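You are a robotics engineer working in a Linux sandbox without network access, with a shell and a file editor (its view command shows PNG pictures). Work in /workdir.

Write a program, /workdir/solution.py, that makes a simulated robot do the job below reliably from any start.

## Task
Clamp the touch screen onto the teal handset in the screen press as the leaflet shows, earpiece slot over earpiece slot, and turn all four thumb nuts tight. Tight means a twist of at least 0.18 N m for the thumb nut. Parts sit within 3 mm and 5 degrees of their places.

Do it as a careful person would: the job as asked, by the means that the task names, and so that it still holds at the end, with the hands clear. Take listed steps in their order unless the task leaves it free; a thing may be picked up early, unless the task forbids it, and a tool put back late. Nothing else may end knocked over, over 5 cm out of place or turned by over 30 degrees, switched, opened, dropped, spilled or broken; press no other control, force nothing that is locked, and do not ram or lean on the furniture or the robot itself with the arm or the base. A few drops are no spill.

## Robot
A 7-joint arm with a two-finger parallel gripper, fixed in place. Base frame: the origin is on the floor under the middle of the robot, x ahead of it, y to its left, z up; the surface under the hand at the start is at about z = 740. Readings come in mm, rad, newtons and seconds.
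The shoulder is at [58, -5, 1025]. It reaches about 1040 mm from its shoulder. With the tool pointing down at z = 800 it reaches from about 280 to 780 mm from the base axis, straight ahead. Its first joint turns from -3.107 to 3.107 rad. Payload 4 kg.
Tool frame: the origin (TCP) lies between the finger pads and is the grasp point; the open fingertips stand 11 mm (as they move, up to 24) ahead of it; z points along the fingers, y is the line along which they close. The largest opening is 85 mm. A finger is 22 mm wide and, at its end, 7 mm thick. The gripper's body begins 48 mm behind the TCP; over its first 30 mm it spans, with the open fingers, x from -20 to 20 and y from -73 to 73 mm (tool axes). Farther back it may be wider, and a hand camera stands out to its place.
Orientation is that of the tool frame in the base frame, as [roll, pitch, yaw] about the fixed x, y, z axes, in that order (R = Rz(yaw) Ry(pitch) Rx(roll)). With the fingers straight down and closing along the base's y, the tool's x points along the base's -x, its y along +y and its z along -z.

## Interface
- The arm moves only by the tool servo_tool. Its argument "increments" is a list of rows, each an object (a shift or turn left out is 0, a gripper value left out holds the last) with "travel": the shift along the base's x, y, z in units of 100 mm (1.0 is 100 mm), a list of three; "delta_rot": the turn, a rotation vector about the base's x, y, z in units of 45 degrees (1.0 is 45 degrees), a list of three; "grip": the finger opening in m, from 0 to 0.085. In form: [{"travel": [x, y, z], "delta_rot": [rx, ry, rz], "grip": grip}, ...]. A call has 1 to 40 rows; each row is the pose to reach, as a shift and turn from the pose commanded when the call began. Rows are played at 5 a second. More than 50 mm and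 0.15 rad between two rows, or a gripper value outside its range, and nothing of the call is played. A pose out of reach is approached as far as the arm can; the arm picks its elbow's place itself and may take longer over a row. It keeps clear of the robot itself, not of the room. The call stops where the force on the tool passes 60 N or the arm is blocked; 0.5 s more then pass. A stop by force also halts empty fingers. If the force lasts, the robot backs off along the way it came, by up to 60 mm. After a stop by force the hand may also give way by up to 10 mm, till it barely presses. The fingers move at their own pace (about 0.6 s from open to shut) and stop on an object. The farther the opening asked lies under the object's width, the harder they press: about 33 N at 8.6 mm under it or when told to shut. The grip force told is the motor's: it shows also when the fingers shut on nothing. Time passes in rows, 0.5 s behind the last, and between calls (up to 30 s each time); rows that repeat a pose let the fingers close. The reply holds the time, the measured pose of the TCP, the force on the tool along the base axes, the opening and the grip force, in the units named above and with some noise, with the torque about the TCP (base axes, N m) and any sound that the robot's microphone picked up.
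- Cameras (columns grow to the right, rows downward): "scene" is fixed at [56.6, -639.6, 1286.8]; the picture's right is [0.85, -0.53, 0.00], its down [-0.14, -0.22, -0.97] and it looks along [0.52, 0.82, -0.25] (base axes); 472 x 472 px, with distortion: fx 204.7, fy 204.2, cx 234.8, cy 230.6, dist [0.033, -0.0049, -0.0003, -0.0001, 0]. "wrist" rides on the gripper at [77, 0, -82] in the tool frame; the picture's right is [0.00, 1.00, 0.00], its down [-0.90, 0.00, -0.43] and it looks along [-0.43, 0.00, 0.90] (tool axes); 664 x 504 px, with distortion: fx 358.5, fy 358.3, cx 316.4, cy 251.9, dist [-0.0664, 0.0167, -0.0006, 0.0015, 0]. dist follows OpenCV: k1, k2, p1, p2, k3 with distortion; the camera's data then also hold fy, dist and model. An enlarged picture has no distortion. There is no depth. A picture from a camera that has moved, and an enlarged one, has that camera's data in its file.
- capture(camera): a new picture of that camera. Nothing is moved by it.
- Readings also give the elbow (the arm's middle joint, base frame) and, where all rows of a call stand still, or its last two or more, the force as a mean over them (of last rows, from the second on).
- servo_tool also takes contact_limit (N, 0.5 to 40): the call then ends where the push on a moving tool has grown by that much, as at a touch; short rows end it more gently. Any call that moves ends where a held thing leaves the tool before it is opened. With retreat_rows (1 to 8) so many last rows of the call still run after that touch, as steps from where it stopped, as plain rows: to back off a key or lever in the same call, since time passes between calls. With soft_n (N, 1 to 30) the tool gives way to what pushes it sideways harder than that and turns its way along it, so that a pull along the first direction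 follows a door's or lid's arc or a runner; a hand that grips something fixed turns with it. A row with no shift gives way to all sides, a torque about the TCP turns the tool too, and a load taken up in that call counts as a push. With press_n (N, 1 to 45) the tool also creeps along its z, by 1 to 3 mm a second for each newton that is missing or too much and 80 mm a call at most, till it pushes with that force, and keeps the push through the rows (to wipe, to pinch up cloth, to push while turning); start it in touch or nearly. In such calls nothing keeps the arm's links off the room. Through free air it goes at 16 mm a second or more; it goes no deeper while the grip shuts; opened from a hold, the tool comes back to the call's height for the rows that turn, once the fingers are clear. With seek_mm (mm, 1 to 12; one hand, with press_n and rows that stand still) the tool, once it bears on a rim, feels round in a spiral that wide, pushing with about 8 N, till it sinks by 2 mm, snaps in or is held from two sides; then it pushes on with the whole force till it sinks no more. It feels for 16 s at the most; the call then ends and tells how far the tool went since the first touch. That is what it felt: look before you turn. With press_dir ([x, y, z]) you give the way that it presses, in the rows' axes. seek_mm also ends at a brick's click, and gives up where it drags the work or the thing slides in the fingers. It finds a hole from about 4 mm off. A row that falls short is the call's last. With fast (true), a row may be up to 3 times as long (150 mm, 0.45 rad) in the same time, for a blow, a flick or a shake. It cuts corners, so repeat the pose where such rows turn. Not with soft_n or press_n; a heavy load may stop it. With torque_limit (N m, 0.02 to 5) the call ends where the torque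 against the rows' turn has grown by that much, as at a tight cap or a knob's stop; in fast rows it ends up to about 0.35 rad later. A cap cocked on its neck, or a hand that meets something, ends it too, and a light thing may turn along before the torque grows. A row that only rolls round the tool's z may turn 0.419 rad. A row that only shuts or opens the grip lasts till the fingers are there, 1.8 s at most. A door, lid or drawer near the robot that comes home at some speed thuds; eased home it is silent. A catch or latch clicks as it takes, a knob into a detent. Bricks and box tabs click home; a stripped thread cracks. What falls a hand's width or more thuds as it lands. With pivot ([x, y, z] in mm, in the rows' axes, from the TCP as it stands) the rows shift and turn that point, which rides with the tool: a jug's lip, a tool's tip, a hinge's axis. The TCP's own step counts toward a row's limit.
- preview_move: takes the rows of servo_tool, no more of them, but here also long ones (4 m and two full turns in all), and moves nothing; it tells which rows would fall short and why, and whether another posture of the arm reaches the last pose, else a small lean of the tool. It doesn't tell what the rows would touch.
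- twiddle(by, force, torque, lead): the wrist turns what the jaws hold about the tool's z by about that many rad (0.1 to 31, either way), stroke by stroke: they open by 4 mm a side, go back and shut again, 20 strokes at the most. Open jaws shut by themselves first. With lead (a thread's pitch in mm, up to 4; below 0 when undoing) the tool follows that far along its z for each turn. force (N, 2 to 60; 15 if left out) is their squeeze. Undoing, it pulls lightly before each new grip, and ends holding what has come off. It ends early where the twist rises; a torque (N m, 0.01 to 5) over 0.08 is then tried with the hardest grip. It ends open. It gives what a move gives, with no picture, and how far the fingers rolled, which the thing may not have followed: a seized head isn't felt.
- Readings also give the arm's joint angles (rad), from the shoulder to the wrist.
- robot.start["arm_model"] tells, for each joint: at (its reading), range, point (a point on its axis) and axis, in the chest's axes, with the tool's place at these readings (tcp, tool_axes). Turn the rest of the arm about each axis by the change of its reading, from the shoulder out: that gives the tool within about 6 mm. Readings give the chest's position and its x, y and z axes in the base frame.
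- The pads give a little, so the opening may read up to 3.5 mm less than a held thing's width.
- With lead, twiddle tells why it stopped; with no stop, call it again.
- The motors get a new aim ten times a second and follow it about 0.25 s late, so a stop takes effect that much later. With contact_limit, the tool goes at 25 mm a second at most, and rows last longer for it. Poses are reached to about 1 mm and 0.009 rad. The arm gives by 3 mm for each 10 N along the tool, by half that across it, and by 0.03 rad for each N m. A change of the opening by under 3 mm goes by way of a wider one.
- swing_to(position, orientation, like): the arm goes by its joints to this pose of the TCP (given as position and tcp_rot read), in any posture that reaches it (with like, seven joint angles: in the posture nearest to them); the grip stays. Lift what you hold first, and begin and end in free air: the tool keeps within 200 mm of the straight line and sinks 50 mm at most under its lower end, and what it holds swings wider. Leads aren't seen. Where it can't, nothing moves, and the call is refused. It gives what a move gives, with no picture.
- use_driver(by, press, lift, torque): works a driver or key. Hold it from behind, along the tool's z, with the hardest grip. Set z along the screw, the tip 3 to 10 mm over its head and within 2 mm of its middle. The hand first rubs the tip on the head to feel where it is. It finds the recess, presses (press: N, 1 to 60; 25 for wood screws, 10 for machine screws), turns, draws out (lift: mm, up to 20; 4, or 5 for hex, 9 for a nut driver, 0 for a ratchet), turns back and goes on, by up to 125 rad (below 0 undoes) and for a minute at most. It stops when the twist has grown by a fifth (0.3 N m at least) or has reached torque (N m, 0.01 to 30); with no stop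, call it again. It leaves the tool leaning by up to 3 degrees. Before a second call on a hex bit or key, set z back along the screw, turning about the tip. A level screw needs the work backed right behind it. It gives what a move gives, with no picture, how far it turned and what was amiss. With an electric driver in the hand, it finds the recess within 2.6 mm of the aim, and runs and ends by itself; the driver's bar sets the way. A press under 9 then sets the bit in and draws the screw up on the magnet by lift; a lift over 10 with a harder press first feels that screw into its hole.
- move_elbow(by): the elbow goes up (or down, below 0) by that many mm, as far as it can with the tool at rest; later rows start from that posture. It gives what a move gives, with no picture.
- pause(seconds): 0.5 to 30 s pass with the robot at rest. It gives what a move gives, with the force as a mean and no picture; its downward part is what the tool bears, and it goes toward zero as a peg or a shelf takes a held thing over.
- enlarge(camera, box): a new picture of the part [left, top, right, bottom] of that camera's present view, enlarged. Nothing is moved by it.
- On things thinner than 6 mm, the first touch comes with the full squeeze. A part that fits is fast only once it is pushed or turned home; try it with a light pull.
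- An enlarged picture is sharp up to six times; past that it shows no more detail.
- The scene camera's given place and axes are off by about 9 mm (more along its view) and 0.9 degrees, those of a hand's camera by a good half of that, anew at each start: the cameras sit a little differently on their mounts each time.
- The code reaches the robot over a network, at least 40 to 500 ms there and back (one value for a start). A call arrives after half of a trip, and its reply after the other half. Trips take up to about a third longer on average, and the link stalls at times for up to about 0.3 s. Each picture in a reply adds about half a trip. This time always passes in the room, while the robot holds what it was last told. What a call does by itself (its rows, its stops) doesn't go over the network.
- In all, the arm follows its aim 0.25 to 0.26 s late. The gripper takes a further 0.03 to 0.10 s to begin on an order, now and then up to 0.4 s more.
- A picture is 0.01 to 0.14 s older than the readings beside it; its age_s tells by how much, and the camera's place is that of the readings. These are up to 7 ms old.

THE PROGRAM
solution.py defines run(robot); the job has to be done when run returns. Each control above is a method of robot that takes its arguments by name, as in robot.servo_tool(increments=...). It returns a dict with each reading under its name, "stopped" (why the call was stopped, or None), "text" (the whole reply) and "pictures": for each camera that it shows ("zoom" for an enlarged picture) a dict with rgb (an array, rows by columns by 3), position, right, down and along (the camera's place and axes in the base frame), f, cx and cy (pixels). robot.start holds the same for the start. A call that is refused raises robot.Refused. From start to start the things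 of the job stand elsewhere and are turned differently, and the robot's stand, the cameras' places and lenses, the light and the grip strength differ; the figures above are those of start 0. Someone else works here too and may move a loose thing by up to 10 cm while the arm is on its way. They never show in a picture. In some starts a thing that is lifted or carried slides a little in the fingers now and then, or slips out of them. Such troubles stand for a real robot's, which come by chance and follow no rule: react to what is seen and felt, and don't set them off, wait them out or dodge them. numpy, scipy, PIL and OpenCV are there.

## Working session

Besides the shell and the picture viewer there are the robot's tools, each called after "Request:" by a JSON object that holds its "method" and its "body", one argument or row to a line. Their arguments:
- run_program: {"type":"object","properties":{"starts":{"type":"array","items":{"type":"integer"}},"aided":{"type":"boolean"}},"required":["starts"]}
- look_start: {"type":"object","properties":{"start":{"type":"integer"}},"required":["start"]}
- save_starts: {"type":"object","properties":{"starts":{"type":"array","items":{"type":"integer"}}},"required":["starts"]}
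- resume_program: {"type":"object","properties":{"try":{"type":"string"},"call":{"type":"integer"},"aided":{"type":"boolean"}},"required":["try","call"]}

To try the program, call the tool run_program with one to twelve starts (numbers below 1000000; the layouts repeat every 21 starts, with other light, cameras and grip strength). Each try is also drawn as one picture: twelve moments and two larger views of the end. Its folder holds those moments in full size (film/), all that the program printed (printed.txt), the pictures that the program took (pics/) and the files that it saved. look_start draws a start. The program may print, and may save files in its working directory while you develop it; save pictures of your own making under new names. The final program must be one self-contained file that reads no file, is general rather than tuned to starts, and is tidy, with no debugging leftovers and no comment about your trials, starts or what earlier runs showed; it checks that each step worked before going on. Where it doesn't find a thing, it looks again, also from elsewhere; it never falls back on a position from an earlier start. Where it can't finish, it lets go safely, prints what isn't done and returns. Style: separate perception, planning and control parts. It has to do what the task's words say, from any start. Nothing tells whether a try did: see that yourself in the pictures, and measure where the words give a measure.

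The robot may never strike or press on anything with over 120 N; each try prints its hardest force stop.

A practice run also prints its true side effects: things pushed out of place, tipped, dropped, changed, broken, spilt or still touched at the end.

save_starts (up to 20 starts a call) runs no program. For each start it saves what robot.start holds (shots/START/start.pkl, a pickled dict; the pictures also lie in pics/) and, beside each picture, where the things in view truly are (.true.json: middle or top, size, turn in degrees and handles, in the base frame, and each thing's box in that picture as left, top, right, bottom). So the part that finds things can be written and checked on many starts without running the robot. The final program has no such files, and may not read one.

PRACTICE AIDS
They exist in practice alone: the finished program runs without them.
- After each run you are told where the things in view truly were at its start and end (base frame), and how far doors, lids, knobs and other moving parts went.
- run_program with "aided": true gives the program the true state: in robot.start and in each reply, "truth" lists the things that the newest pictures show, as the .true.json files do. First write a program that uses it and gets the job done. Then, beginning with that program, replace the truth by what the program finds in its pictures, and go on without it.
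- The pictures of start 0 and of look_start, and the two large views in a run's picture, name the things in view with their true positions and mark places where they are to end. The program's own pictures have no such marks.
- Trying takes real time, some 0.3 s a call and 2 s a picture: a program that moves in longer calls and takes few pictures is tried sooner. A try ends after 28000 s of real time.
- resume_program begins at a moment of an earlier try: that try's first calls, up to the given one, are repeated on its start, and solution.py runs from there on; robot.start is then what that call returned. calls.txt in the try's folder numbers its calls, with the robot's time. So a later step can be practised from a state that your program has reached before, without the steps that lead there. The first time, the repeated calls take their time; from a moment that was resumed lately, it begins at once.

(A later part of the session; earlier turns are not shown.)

```bash
cd /workdir && ls -la . dev runs view | head -120 && cat dev/ctl0.py
```

```text
.:
total 40
drwxr-xr-x  8 agent agent 4096 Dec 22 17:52 .
drwxr-xr-x 22 root  root  4096 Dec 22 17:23 ..
drwxr-xr-x  2 agent agent 4096 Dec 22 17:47 dev
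drwxr-xr-x  2 agent agent 4096 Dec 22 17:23 pics
drwxr-xr-x 22 agent agent 4096 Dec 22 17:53 runs
drwxr-xr-x 22 agent agent 4096 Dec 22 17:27 shots
-rw-r--r--  1 agent agent 5712 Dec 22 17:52 solution.py
drwxr-xr-x  3 agent agent 4096 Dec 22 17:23 start0
drwxr-xr-x  2 agent agent 4096 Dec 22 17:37 view

dev:
total 52
drwxr-xr-x 2 agent agent 4096 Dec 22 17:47 .
drwxr-xr-x 8 agent agent 4096 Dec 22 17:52 ..
-rw-r--r-- 1 agent agent 1948 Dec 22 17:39 base.py
-rw-r--r-- 1 agent agent 4222 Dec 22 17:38 cal0.py
-rw-r--r-- 1 agent agent 3687 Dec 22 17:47 ctl0.py
-rw-r--r-- 1 agent agent  854 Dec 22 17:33 lay.py
-rw-r--r-- 1 agent agent  993 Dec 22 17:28 sheet.py
-rw-r--r-- 1 agent agent 1024 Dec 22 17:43 t1.py
-rw-r--r-- 1 agent agent 1529 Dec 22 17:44 t2.py
-rw-r--r-- 1 agent agent 2010 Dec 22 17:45 t3.py
-rw-r--r-- 1 agent agent 1166 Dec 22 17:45 t4.py
-rw-r--r-- 1 agent agent  594 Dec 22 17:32 tile.py

runs:
total 88
drwxr-xr-x 22 agent agent 4096 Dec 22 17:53 .
drwxr-xr-x  8 agent agent 4096 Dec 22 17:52 ..
drwxr-xr-x  3 agent agent 4096 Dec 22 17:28 002_start1
drwxr-xr-x  4 agent agent 4096 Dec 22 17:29 003_start0
drwxr-xr-x  4 agent agent 4096 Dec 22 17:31 004_start0
drwxr-xr-x  4 agent agent 4096 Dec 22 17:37 005_start0
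drwxr-xr-x  4 agent agent 4096 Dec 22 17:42 006_start0
drwxr-xr-x  4 agent agent 4096 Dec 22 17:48 007_start0
drwxr-xr-x  4 agent agent 4096 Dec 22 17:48 007_start12
drwxr-xr-x  4 agent agent 4096 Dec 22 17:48 007_start13
drwxr-xr-x  4 agent agent 4096 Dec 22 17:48 007_start3
drwxr-xr-x  4 agent agent 4096 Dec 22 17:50 008_start0
drwxr-xr-x  4 agent agent 4096 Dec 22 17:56 009_start0
drwxr-xr-x  4 agent agent 4096 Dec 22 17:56 009_start1
drwxr-xr-x  4 agent agent 4096 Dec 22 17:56 009_start2
drwxr-xr-x  4 agent agent 4096 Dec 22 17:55 009_start3
drwxr-xr-x  4 agent agent 4096 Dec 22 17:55 009_start4
drwxr-xr-x  4 agent agent 4096 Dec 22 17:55 009_start5
drwxr-xr-x  4 agent agent 4096 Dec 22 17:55 009_start6
drwxr-xr-x  4 agent agent 4096 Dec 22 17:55 009_start7
drwxr-xr-x  4 agent agent 4096 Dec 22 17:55 009_start8
drwxr-xr-x  4 agent agent 4096 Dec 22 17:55 009_start9

view:
total 17256
drwxr-xr-x 2 agent agent    4096 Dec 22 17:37 .
drwxr-xr-x 8 agent agent    4096 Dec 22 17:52 ..
-rw-r--r-- 1 agent agent 2771155 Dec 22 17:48 a.png
-rw-r--r-- 1 agent agent  389870 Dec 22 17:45 b.png
-rw-r--r-- 1 agent agent 3076892 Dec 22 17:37 c.png
-rw-r--r-- 1 agent agent 3064433 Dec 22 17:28 sheet_scene0.png
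-rw-r--r-- 1 agent agent 3330736 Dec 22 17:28 sheet_scene1.png
-rw-r--r-- 1 agent agent 2496806 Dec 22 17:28 sheet_wrist0.png
-rw-r--r-- 1 agent agent 2514880 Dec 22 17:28 sheet_wrist1.png
import numpy as np, cv2, pickle, time
from scipy.spatial.transform import Rotation as Rot
np.set_printoptions(suppress=True,precision=2,linewidth=160)
UP=np.array([0,0,1.])
def unit(v): return np.asarray(v,float)/np.linalg.norm(v)
def rot(v): return Rot.from_rotvec(v).as_matrix()
def rotvec(R): return Rot.from_matrix(R).as_rotvec()
def pose(R=np.eye(3),p=(0,0,0)):
    T=np.eye(4); T[:3,:3]=R; T[:3,3]=p; return T
def wrap(a): return (a+np.pi)%(2*np.pi)-np.pi
def downward(yaw,pitch=0,roll=0): return rot([0,0,yaw])@rot([np.pi,0,0])@rot([0,pitch,0])@rot([roll,0,0])
def split(R):
    ax=np.cross(-UP,R[:,2]); s=np.linalg.norm(ax); lean=ax*(np.arctan2(s,-R[2,2])/s if s>1e-9 else 0)
    x=rot(-lean)@R[:,0]; return np.arctan2(x[1],x[0]),lean
S=np.array([60,0,1025.]); L1,L2,L3=420.8,314.4,309.5
def joints(T):
    t=T[:3,2]; w=T[:3,3]-L3*t-S; d=np.linalg.norm(w)
    az=np.arctan2(w[1],w[0]); er=np.array([np.cos(az),np.sin(az),0]); n=np.cross(UP,er)
    j4=np.arccos(np.clip((d*d-L1*L1-L2*L2)/(2*L1*L2),-1,1))
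    j2=np.arccos(w[2]/d)-np.arctan2(L2*np.sin(j4),L1+L2*np.cos(j4))
    f=np.sin(j2+j4)*er+np.cos(j2+j4)*UP; m=unit(np.cross(f,t))
    ang=lambda a,b,ax: np.arctan2(np.cross(a,b)@ax,a@b)
    return np.array([az,j2,0,j4,ang(n,m,-f),np.arccos(f@t),ang(m,-T[:3,1],-t)]),d
LOG=[]
class Arm:
    def __init__(s,robot): s.r=robot; s.last=robot.start
    @property
    def T(s): return pose(Rot.from_euler('xyz',s.last['tcp_rot']).as_matrix(),s.last['position'])
    def play(s,poses,grip=None,**kw):
        T=s.T
        rows=[{'travel':((P[:3,3]-T[:3,3])/100).tolist(),'delta_rot':(rotvec(P[:3,:3]@T[:3,:3].T)/(np.pi/4)).tolist()} for P in poses]
        if grip is not None:
            for r in rows: r['grip']=grip/1000
        s.last=s.r.servo_tool(increments=rows,**kw); return s.last
    def line(s,G,step=40,hold=1,**kw):
        T=s.T; d=G[:3,3]-T[:3,3]; rv=rotvec(G[:3,:3]@T[:3,:3].T)
        n=max(1,int(np.ceil(max(np.linalg.norm(d)/step,np.linalg.norm(rv)/0.13))))
        return s.play([pose(rot(rv*k/n)@T[:3,:3],T[:3,3]+d*k/n) for k in list(range(1,n+1))+[n]*hold],**kw)
    def coords(s,T):
        yaw,lean=split(T[:3,:3]); p=T[:3,3]-S; az=np.arctan2(p[1],p[0])
        return np.array([az,np.hypot(p[0],p[1]),T[2,3],wrap(yaw-az),*(rot([0,0,-az])@lean)[:2]])
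    def frm(s,c):
        Z=rot([0,0,c[0]]); return pose(Z@rot([c[4],c[5],0])@downward(c[3]),[S[0]+c[1]*np.cos(c[0]),S[1]+c[1]*np.sin(c[0]),c[2]])
    def travel(s,G,grip=None):
        a=s.coords(s.T); b=s.coords(G); j7=s.last['joint angles'][6]
        if abs(a[3])>2.4 and a[3]*j7<0: a[3]+=2*np.pi*np.sign(j7)
        d=b-a; n=max(1,int(np.ceil(max((abs(d[0])*max(a[1],b[1])+np.hypot(d[1],d[2]))/42,(abs(d[0]+d[3])+np.hypot(d[4],d[5])+abs(d[0])*np.hypot(*b[4:]))/0.135))))
        P=[s.frm(a+d*k/n) for k in range(1,n+1)]
        while P:
            s.play(P[:20]+([P[-1]] if len(P)<=20 else []),grip); P=P[20:]
            s.elbow()
        return s.last
    def elbow(s):
        j,_=joints(s.T); low=S[2]+L1*np.cos(j[1])-s.last['elbow'][2]
        if low>12:
            b=s.last['joint angles']; s.last=s.r.move_elbow(by=low+5); print('  elbow',low.round(),b,'->',s.last['joint angles'],s.last['clock'])
def shot(a,tag,z=None,c=(316,180)):
    if z is None: r=a.r.capture(camera='wrist'); pic=r['pictures']['wrist']
    else:
        w,h=332/z,252/z
        r=a.r.enlarge(camera='wrist',box=[int(c[0]-w),int(c[1]-h),int(c[0]+w),int(c[1]+h)]); pic=r['pictures']['zoom']
    LOG.append(dict(tag=tag,pic=pic,last={k:v for k,v in a.last.items() if k not in('pictures','truth')},truth=r.get('truth'))); return pic
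def save(robot):
    pickle.dump(dict(start=robot.start,log=LOG),open('log.pkl','wb'))
```

```bash
cd /workdir && cat dev/cal0.py && cat dev/t3.py && cat dev/tile.py && diff <(cat dev/ctl0.py) solution.py | head -150
```

```text
import pickle,cv2,numpy as np,sys,itertools,time
from scipy.spatial.transform import Rotation as Rot
from scipy.optimize import least_squares
class Cam:
    def __init__(s,pic,d=np.zeros(6)):
        s.pic=pic; s.rgb=pic['rgb']
        R=np.c_[pic['right'],pic['down'],pic['along']]; U,_,Vt=np.linalg.svd(R); s.R0=U@Vt; s.p0=np.array(pic['position'],float)
        s.K=np.array([[pic['f'],0,pic['cx']],[0,pic.get('fy',pic['f']),pic['cy']],[0,0,1.]]); s.dist=np.array(pic.get('dist',np.zeros(5)),float)
        s.set(d)
    def set(s,d):
        s.R=s.R0@Rot.from_rotvec(d[3:6]).as_matrix(); s.p=s.p0+s.R0@d[:3]
    def proj(s,P):
        P=np.asarray(P,float); q=(P-s.p)@s.R; x=q[...,0]/q[...,2]; y=q[...,1]/q[...,2]
        k1,k2,p1,p2,k3=s.dist; r=x*x+y*y; g=1+r*(k1+r*(k2+r*k3))
        return np.stack([s.K[0,0]*(x*g+2*p1*x*y+p2*(r+2*x*x))+s.K[0,2],s.K[1,1]*(y*g+p1*(r+2*y*y)+2*p2*x*y)+s.K[1,2]],-1)
    def norm(s,uv):
        n=cv2.undistortPointsIter(np.asarray(uv,float).reshape(-1,1,2),s.K,s.dist,None,None,(3,20,1e-9)).reshape(-1,2)
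        return np.c_[n,np.ones(len(n))]
    def onz(s,uv,z):
        d=s.norm(uv)@s.R.T; return s.p+d*((z-s.p[2])/d[:,2])[:,None]
    def ortho(s,c,half,res,z,yaw=0):
        g=np.arange(-half,half,res); X,Y=np.meshgrid(g,-g); cs,sn=np.cos(yaw),np.sin(yaw)
        P=np.stack([c[0]+cs*X-sn*Y,c[1]+sn*X+cs*Y,X*0+z],-1)
        uv=s.proj(P).astype(np.float32)
        return cv2.remap(s.rgb,uv[...,0],uv[...,1],cv2.INTER_CUBIC),uv
def feats(c,ctr,z=745):
    im,uv=c.ortho(ctr,220,0.4,z)
    ok=(uv[...,0]>5)&(uv[...,0]<c.rgb.shape[1]-5)&(uv[...,1]>5)&(uv[...,1]<(310 if 'dist' in c.pic else c.rgb.shape[0]-5))
    g=cv2.cvtColor(im,cv2.COLOR_RGB2GRAY)
    sift=cv2.SIFT_create(contrastThreshold=0.01,enable_precise_upscale=True)
    kp=sift.detect(g,ok.astype(np.uint8))
    kp=list({k.pt:k for k in kp if k.size<14}.values())
    for k in kp: k.angle=0
    kp,de=sift.compute(g,kp)
    pt=np.array([k.pt for k in kp],np.float32)
    px=cv2.remap(uv,pt[:,:1],pt[:,1:],cv2.INTER_LINEAR)[:,0]
    return pt*0.4,px,de
if __name__=='__main__':
    L=pickle.load(open('runs/005_start0/log.pkl','rb'))['log']
    for name,groups in [('wide',[(range(0,16,2),(586,355))]),('zoom',[(range(1,16,2),(586,355))]),('mould',[(range(16,30),(640,100))]),('all',[(range(0,16),(586,355)),(range(16,30),(640,100))])]:
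        M=[]
        for idx,ctr in groups:
            C={i:Cam(L[i]['pic']) for i in idx}; F={i:feats(C[i],ctr) for i in idx}
            for i,j in itertools.combinations(idx,2):
                if np.linalg.norm(C[i].p0-C[j].p0)<20: continue
                a,b=F[i],F[j]
                D=np.linalg.norm(a[0][:,None]-b[0][None],axis=2)
                E=np.sqrt(np.maximum((a[2]**2).sum(1)[:,None]+(b[2]**2).sum(1)[None]-2*a[2]@b[2].T,0)); E[D>22]=1e3
                k=E.argmin(1); s=np.sort(E,1); ok=(s[:,0]<250)&(s[:,0]<0.7*s[:,1])&(E.argmin(0)[k]==np.arange(len(k)))
                if ok.sum(): M.append((C[i],C[j],C[i].norm(a[1][ok]),C[j].norm(b[1][k[ok]])))
        def res(x,full=False):
            out=[];Z=[]
            for a,b,na,nb in M:
                a.set(x);b.set(x)
                sc=np.array([1+x[6],1+x[6],1]) if len(x)>6 else 1
                u=(na*sc)@a.R.T; v=(nb*sc)@b.R.T; n=np.cross(u,v); nn=np.linalg.norm(n,axis=1)
                out.append(n@(b.p-a.p)/nn)
                Z.append(a.p[2]+u[:,2]*(np.cross(b.p-a.p,v)*n).sum(1)/nn**2)
            return (np.concatenate(out),np.concatenate(Z)) if full else np.concatenate(out)
        for n in (6,7):
            x=np.zeros(n)
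            for fs in (3,1,0.3,0.15): x=least_squares(res,x,loss='cauchy',f_scale=fs,x_scale=[1,1,1,.005,.005,.005,.005][:n]).x
            r,Z=res(x,True); h,e=np.histogram(Z[abs(r)<.3],np.arange(735,765,0.25)); k=np.argsort(-h)[:6]
            print(name,len(r),np.round(x[:3],2),np.round(x[3:]*1000,2),'med',np.median(abs(r)).round(3),(abs(r)<.3).mean().round(2),sorted(zip(e[k].tolist(),h[k].tolist())))
    for l in L[:30:4]:
        R=Rot.from_euler('xyz',l['last']['tcp_rot']).as_matrix(); c=Cam(l['pic'])
        print(np.round(R.T@(c.p0-l['last']['position']),2),np.round(Rot.from_matrix(R.T@c.R0).as_rotvec(),4),l['pic']['f'],l['pic']['cx'],l['pic']['cy'])
import pickle,numpy as np,sys
sys.path.insert(0,'dev')
from cal0 import *
np.set_printoptions(suppress=True,linewidth=150,precision=2)
D=np.array([-1.05,-3.4,7.8,-.0025,0,.0038])
L5=pickle.load(open('runs/005_start0/log.pkl','rb'))['log']
L6=pickle.load(open('runs/006_start0/log.pkl','rb'))['log']
def tri(obs):
    A=np.zeros((3,3));b=np.zeros(3);rays=[]
    for l,uv in obs:
        c=Cam(l['pic'],D); d=(c.norm([uv])@c.R.T)[0]; d/=np.linalg.norm(d); Mx=np.eye(3)-np.outer(d,d); A+=Mx; b+=Mx@c.p; rays.append((Mx,c.p))
    P=np.linalg.solve(A,b); return P,max(np.linalg.norm(Mx@(P-p)) for Mx,p in rays)
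def show(l,c,z,yaw,half=100,res=0.2,crop=None,step=10):
    cam=Cam(l['pic'],D); im,_=cam.ortho(c,half,res,z,np.radians(yaw)); im=im[:,:,::-1].copy()
    ov=im.copy()
    for t in np.arange(-half,half+1,step):
        k=int(round((t+half)/res)); cv2.line(ov,(k,0),(k,im.shape[0]),(0,0,255) if t==0 else (0,255,0),1); cv2.line(ov,(0,k),(im.shape[1],k),(0,0,255) if t==0 else (0,255,0),1)
    im=cv2.addWeighted(im,.75,ov,.25,0)
    if crop: im=im[int((half-crop)/res):int((half+crop)/res)]
    return im
if __name__=='__main__':
    B={}
    for n,o in dict(s1=[(1,(210,134)),(5,(173-40,215)),(9,(306,429))],s2=[(1,(468,144)),(9,(93,328))],p1=[(1,(146,256)),(9,(403,353))],p2=[(1,(527,268)),(9,(69,174))],s3=[(1,(229,440)),(9,(429,166))],s4=[(1,(436,445)),(9,(238,47))]).items():
        for k in range(2,len(o)+1): print(n,tri([(L5[i],uv) for i,uv in (o[:1]+o[k-1:k])]))
    print('mould hole',tri([(L6[0],(237,257)),(L6[2],(327,377)),(L6[6],(328,373))]))
    print('mould hole2',tri([(L6[8],(439,284)),(L6[10],(347,167)),(L6[14],(357,219))]))
    print('collar',tri([(L6[20],(361,285)),(L6[21],(349,280))]))
    print('nut',tri([(L6[24],(346,284)),(L6[25],(356,277))]))
    a=show(L5[1],(586,355),756.3,-92,110,0.2,80); b=show(L6[16],(459,93),757,179,110,0.2,20); c=show(L6[36],(408,623),756,-92,110,0.2,40);d=show(L6[40],(491,620),760,-92,110,0.2,40)
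    cv2.imwrite('view/a.png',np.vstack([a,b,c,d]))
import sys,cv2,numpy as np
out=sys.argv[1]; nc=int(sys.argv[2]); sc=float(sys.argv[3]); fs=sys.argv[4:]
ims=[]
for f in fs:
    im=cv2.imread(f); im=cv2.resize(im,None,fx=sc,fy=sc,interpolation=cv2.INTER_AREA if sc<1 else cv2.INTER_CUBIC)
    cv2.putText(im,f.split('/')[-1][:-4],(4,16),0,0.5,(0,0,255),1); ims.append(im)
h=max(i.shape[0] for i in ims); w=max(i.shape[1] for i in ims)
ims=[cv2.copyMakeBorder(i,0,h-i.shape[0],0,w-i.shape[1],0) for i in ims]
while len(ims)%nc: ims.append(np.zeros_like(ims[0]))
cv2.imwrite(out,np.vstack([np.hstack(ims[i:i+nc]) for i in range(0,len(ims),nc)]))
56c56
<             b=s.last['joint angles']; s.last=s.r.move_elbow(by=low+5); print('  elbow',low.round(),b,'->',s.last['joint angles'],s.last['clock'])
---
>             b=s.last['joint angles']; s.last=s.r.move_elbow(by=low+5)
64a65,101
> CAMP=np.array([77,0,-82.]); CAMZ=np.array([-0.431,0,0.9023]); CAMY=np.array([-0.9023,0,-0.431])
> def zoomat(a,tag,P,half):
>     T=a.T; c=T[:3,3]+T[:3,:3]@CAMP; q=T[:3,:3].T@(np.array(P)-c); d=q@CAMZ
>     u=316+358*q[1]/d; v=252+358*(q@CAMY)/d; h=max(42,358*half/d); w=h*664/504
>     if h>200: return shot(a,tag)
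>     u=np.clip(u,w,664-w); v=np.clip(v,h,504-h)
>     return shot(a,tag,252/h,(u,v))
> def run(robot):
>     a=Arm(robot); r=np.radians
>     c=a.coords(a.T)
>     if a.last['joint angles'][1]<0 or abs(a.last['joint angles'][2])>1.6:
>         G=a.frm([c[0],450,1050,r(110),0,0]); j,_=joints(G)
>         a.line(a.frm([c[0],450,1050,c[3],0,0])); a.line(G)
>         a.last=robot.swing_to(position=G[:3,3].tolist(),orientation=Rot.from_matrix(G[:3,:3]).as_euler('xyz').tolist(),like=j.tolist())
>     for az in (0,21,42,63,84,103):
>         a.travel(a.frm([r(az),530,1000,r(100),0,0])); shot(a,'A')
>     for az in (92,71,50,29,8,-13):
>         a.travel(a.frm([r(az),650,960,r(0),0,-r(30)])); shot(a,'B')
>     TT={}
>     for l in LOG:
>         for t in l['truth']: TT[(t['name'],tuple(t['centre']))]=t
>     th=list(TT.values())
>     b=[t for t in th if t['name']=='press base'][0]['centre']; az=np.arctan2(b[1],b[0]-60)
>     for d in (-0.22,0,0.22):
>         a.travel(a.frm([az+d-0.1,660,950,0,0,-r(55)])); shot(a,'leaf')
>     th=[t for t in th if 'size' in t and 'board' not in t['name'] and 'leaf' not in t['name']]
>     th.sort(key=lambda t:np.arctan2(t['centre'][1],t['centre'][0]-60))
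>     for t in th:
>         P=np.array(t['centre']); az=np.arctan2(P[1],P[0]-60); rr=np.hypot(P[0]-60,P[1])
>         lean=r(np.clip((rr-560)/7,0,35)); R=rot([0,0,az])@rot([0,-lean,0])@downward(0)
>         ray=R@unit(CAMZ-0.2*CAMY); H=(865 if 'base' not in t['name'] else 920)-(R@-CAMP)[2]-P[2]
>         for s in (-55,55):
>             cam=P+ray*H/ray[2]+s*np.array([-np.sin(az),np.cos(az),0])
>             a.travel(pose(R,cam-R@CAMP)); zoomat(a,t['name'],P,max(t['size'])/2+(18 if max(t['size'])<50 else 15))
>             LOG[-1]['thing']=t
>     for l in LOG: l['pic']={k:v for k,v in l['pic'].items() if k!='rgb'}
>     save(robot); print('done')
```

```bash
cd /workdir && cp solution.py dev/collect.py && ls runs/009_start1/pics | head -70 && python3 dev/tile.py view/a.png 4 0.7 $(ls runs/009_start1/pics/*.png | sed -n 3,17p) && cat dev/lay.py && python3 dev/lay.py | cut -c1-400
```

```text
000_scene.json
000_scene.png
000_wrist.json
000_wrist.png
002_wrist.json
002_wrist.png
005_wrist.json
005_wrist.png
007_wrist.json
007_wrist.png
009_wrist.json
009_wrist.png
012_wrist.json
012_wrist.png
014_wrist.json
014_wrist.png
017_wrist.json
017_wrist.png
019_wrist.json
019_wrist.png
022_wrist.json
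022_wrist.png
024_wrist.json
024_wrist.png
027_wrist.json
027_wrist.png
029_wrist.json
029_wrist.png
032_wrist.json
032_wrist.png
034_wrist.json
034_wrist.png
036_wrist.json
036_wrist.png
040_zoom.json
040_zoom.png
042_zoom.json
042_zoom.png
045_zoom.json
045_zoom.png
047_zoom.json
047_zoom.png
049_zoom.json
049_zoom.png
052_zoom.json
052_zoom.png
054_zoom.json
054_zoom.png
056_zoom.json
056_zoom.png
059_zoom.json
059_zoom.png
061_zoom.json
061_zoom.png
064_zoom.json
064_zoom.png
066_zoom.json
066_zoom.png
068_zoom.json
068_zoom.png
071_zoom.json
071_zoom.png
073_zoom.json
073_zoom.png
076_zoom.json
076_zoom.png
078_zoom.json
078_zoom.png
080_zoom.json
080_zoom.png
import json,numpy as np
for s in range(20):
    T={}
    for c in ('scene','wrist'):
        for x in json.load(open(f'shots/{s}/pics/000_{c}.true.json'))['things']:
            T[(x['name'],tuple(x['centre']))]=x
    out=[]
    for x in T.values():
        c=np.array(x['centre']); d=np.hypot(c[0]-60,c[1])
        az=np.degrees(np.arctan2(c[1],c[0]-60))
        f=''
        if d>715 or d<280:
            a=np.radians(x['yaw']-az)
            f+=f" r={d:.0f}"
            if x['size'][0]>100: f+=f" perp={abs(d*np.sin(a)):.0f}"
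            elif x['size'][1]>100: f+=f" perp={abs(d*np.cos(a)):.0f}"
        if x['tilt']: f+=f" tilt={x['tilt']}"
        if f: out.append(x['name'].split()[-1]+f)
    b=[x for x in T.values() if x['name']=='press base'][0]
    print(s,len(T),'base r=%.0f'%np.hypot(b['centre'][0]-60,b['centre'][1]),'|',' ; '.join(out))
0 16 base r=635 | handset r=755 perp=409 ; pad r=856 perp=575 ; plate r=802 perp=492 ; collar tilt=27 ; collar r=751
1 16 base r=642 | pad r=781 perp=631 ; plate r=716 perp=549 ; nut tilt=3
2 16 base r=563 | collar tilt=31 ; nut tilt=4
3 14 base r=645 | pad r=759 perp=669
4 16 base r=525 | mould r=775 perp=640 tilt=4 ; pad r=825 perp=734 ; plate r=752 perp=651 ; bar r=742 perp=12 tilt=22
5 16 base r=581 | pad r=749 perp=628 ; collar tilt=25
6 16 base r=620 | pad r=738 perp=638 ; nut tilt=34 ; nut r=723
7 16 base r=630 | base tilt=2 ; pad r=776 perp=607
8 16 base r=565 | mould r=718 perp=717 tilt=5 ; pad r=769 perp=693 ; nut r=786 ; nut tilt=23
9 16 base r=510 | mould r=812 perp=669 tilt=4 ; pad r=784 perp=715 ; bar tilt=21 ; nut tilt=33 ; nut r=776
10 14 base r=644 | mould r=788 perp=247 ; pad r=780 perp=738 ; nut r=798 ; nut tilt=36 ; nut r=729
11 16 base r=661 | mould r=791 perp=612 tilt=5 ; pad r=717 perp=669 ; collar r=718
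12 16 base r=594 | bar tilt=2 ; collar r=723 ; nut tilt=34 ; nut tilt=31
13 16 base r=677 | pad r=835 perp=757 ; plate r=760 perp=673 ; collar r=805 ; nut tilt=30 ; nut r=727 tilt=32
14 16 base r=690 | pad r=806 perp=614 ; plate r=745 perp=532 ; nut r=727
15 16 base r=578 | bar tilt=4 ; collar tilt=26 ; nut tilt=37 ; nut tilt=25
16 16 base r=586 | pad r=764 perp=646 ; collar r=746 ; nut r=735 ; nut r=716
17 15 base r=493 | mould tilt=5 ; bar tilt=7 ; bar tilt=5 ; nut tilt=30
18 16 base r=601 | bar tilt=15 ; nut tilt=25 ; nut tilt=4
19 16 base r=635 | pad r=752 perp=658 ; bar tilt=10 ; collar tilt=36 ; nut tilt=4 ; nut tilt=35
```

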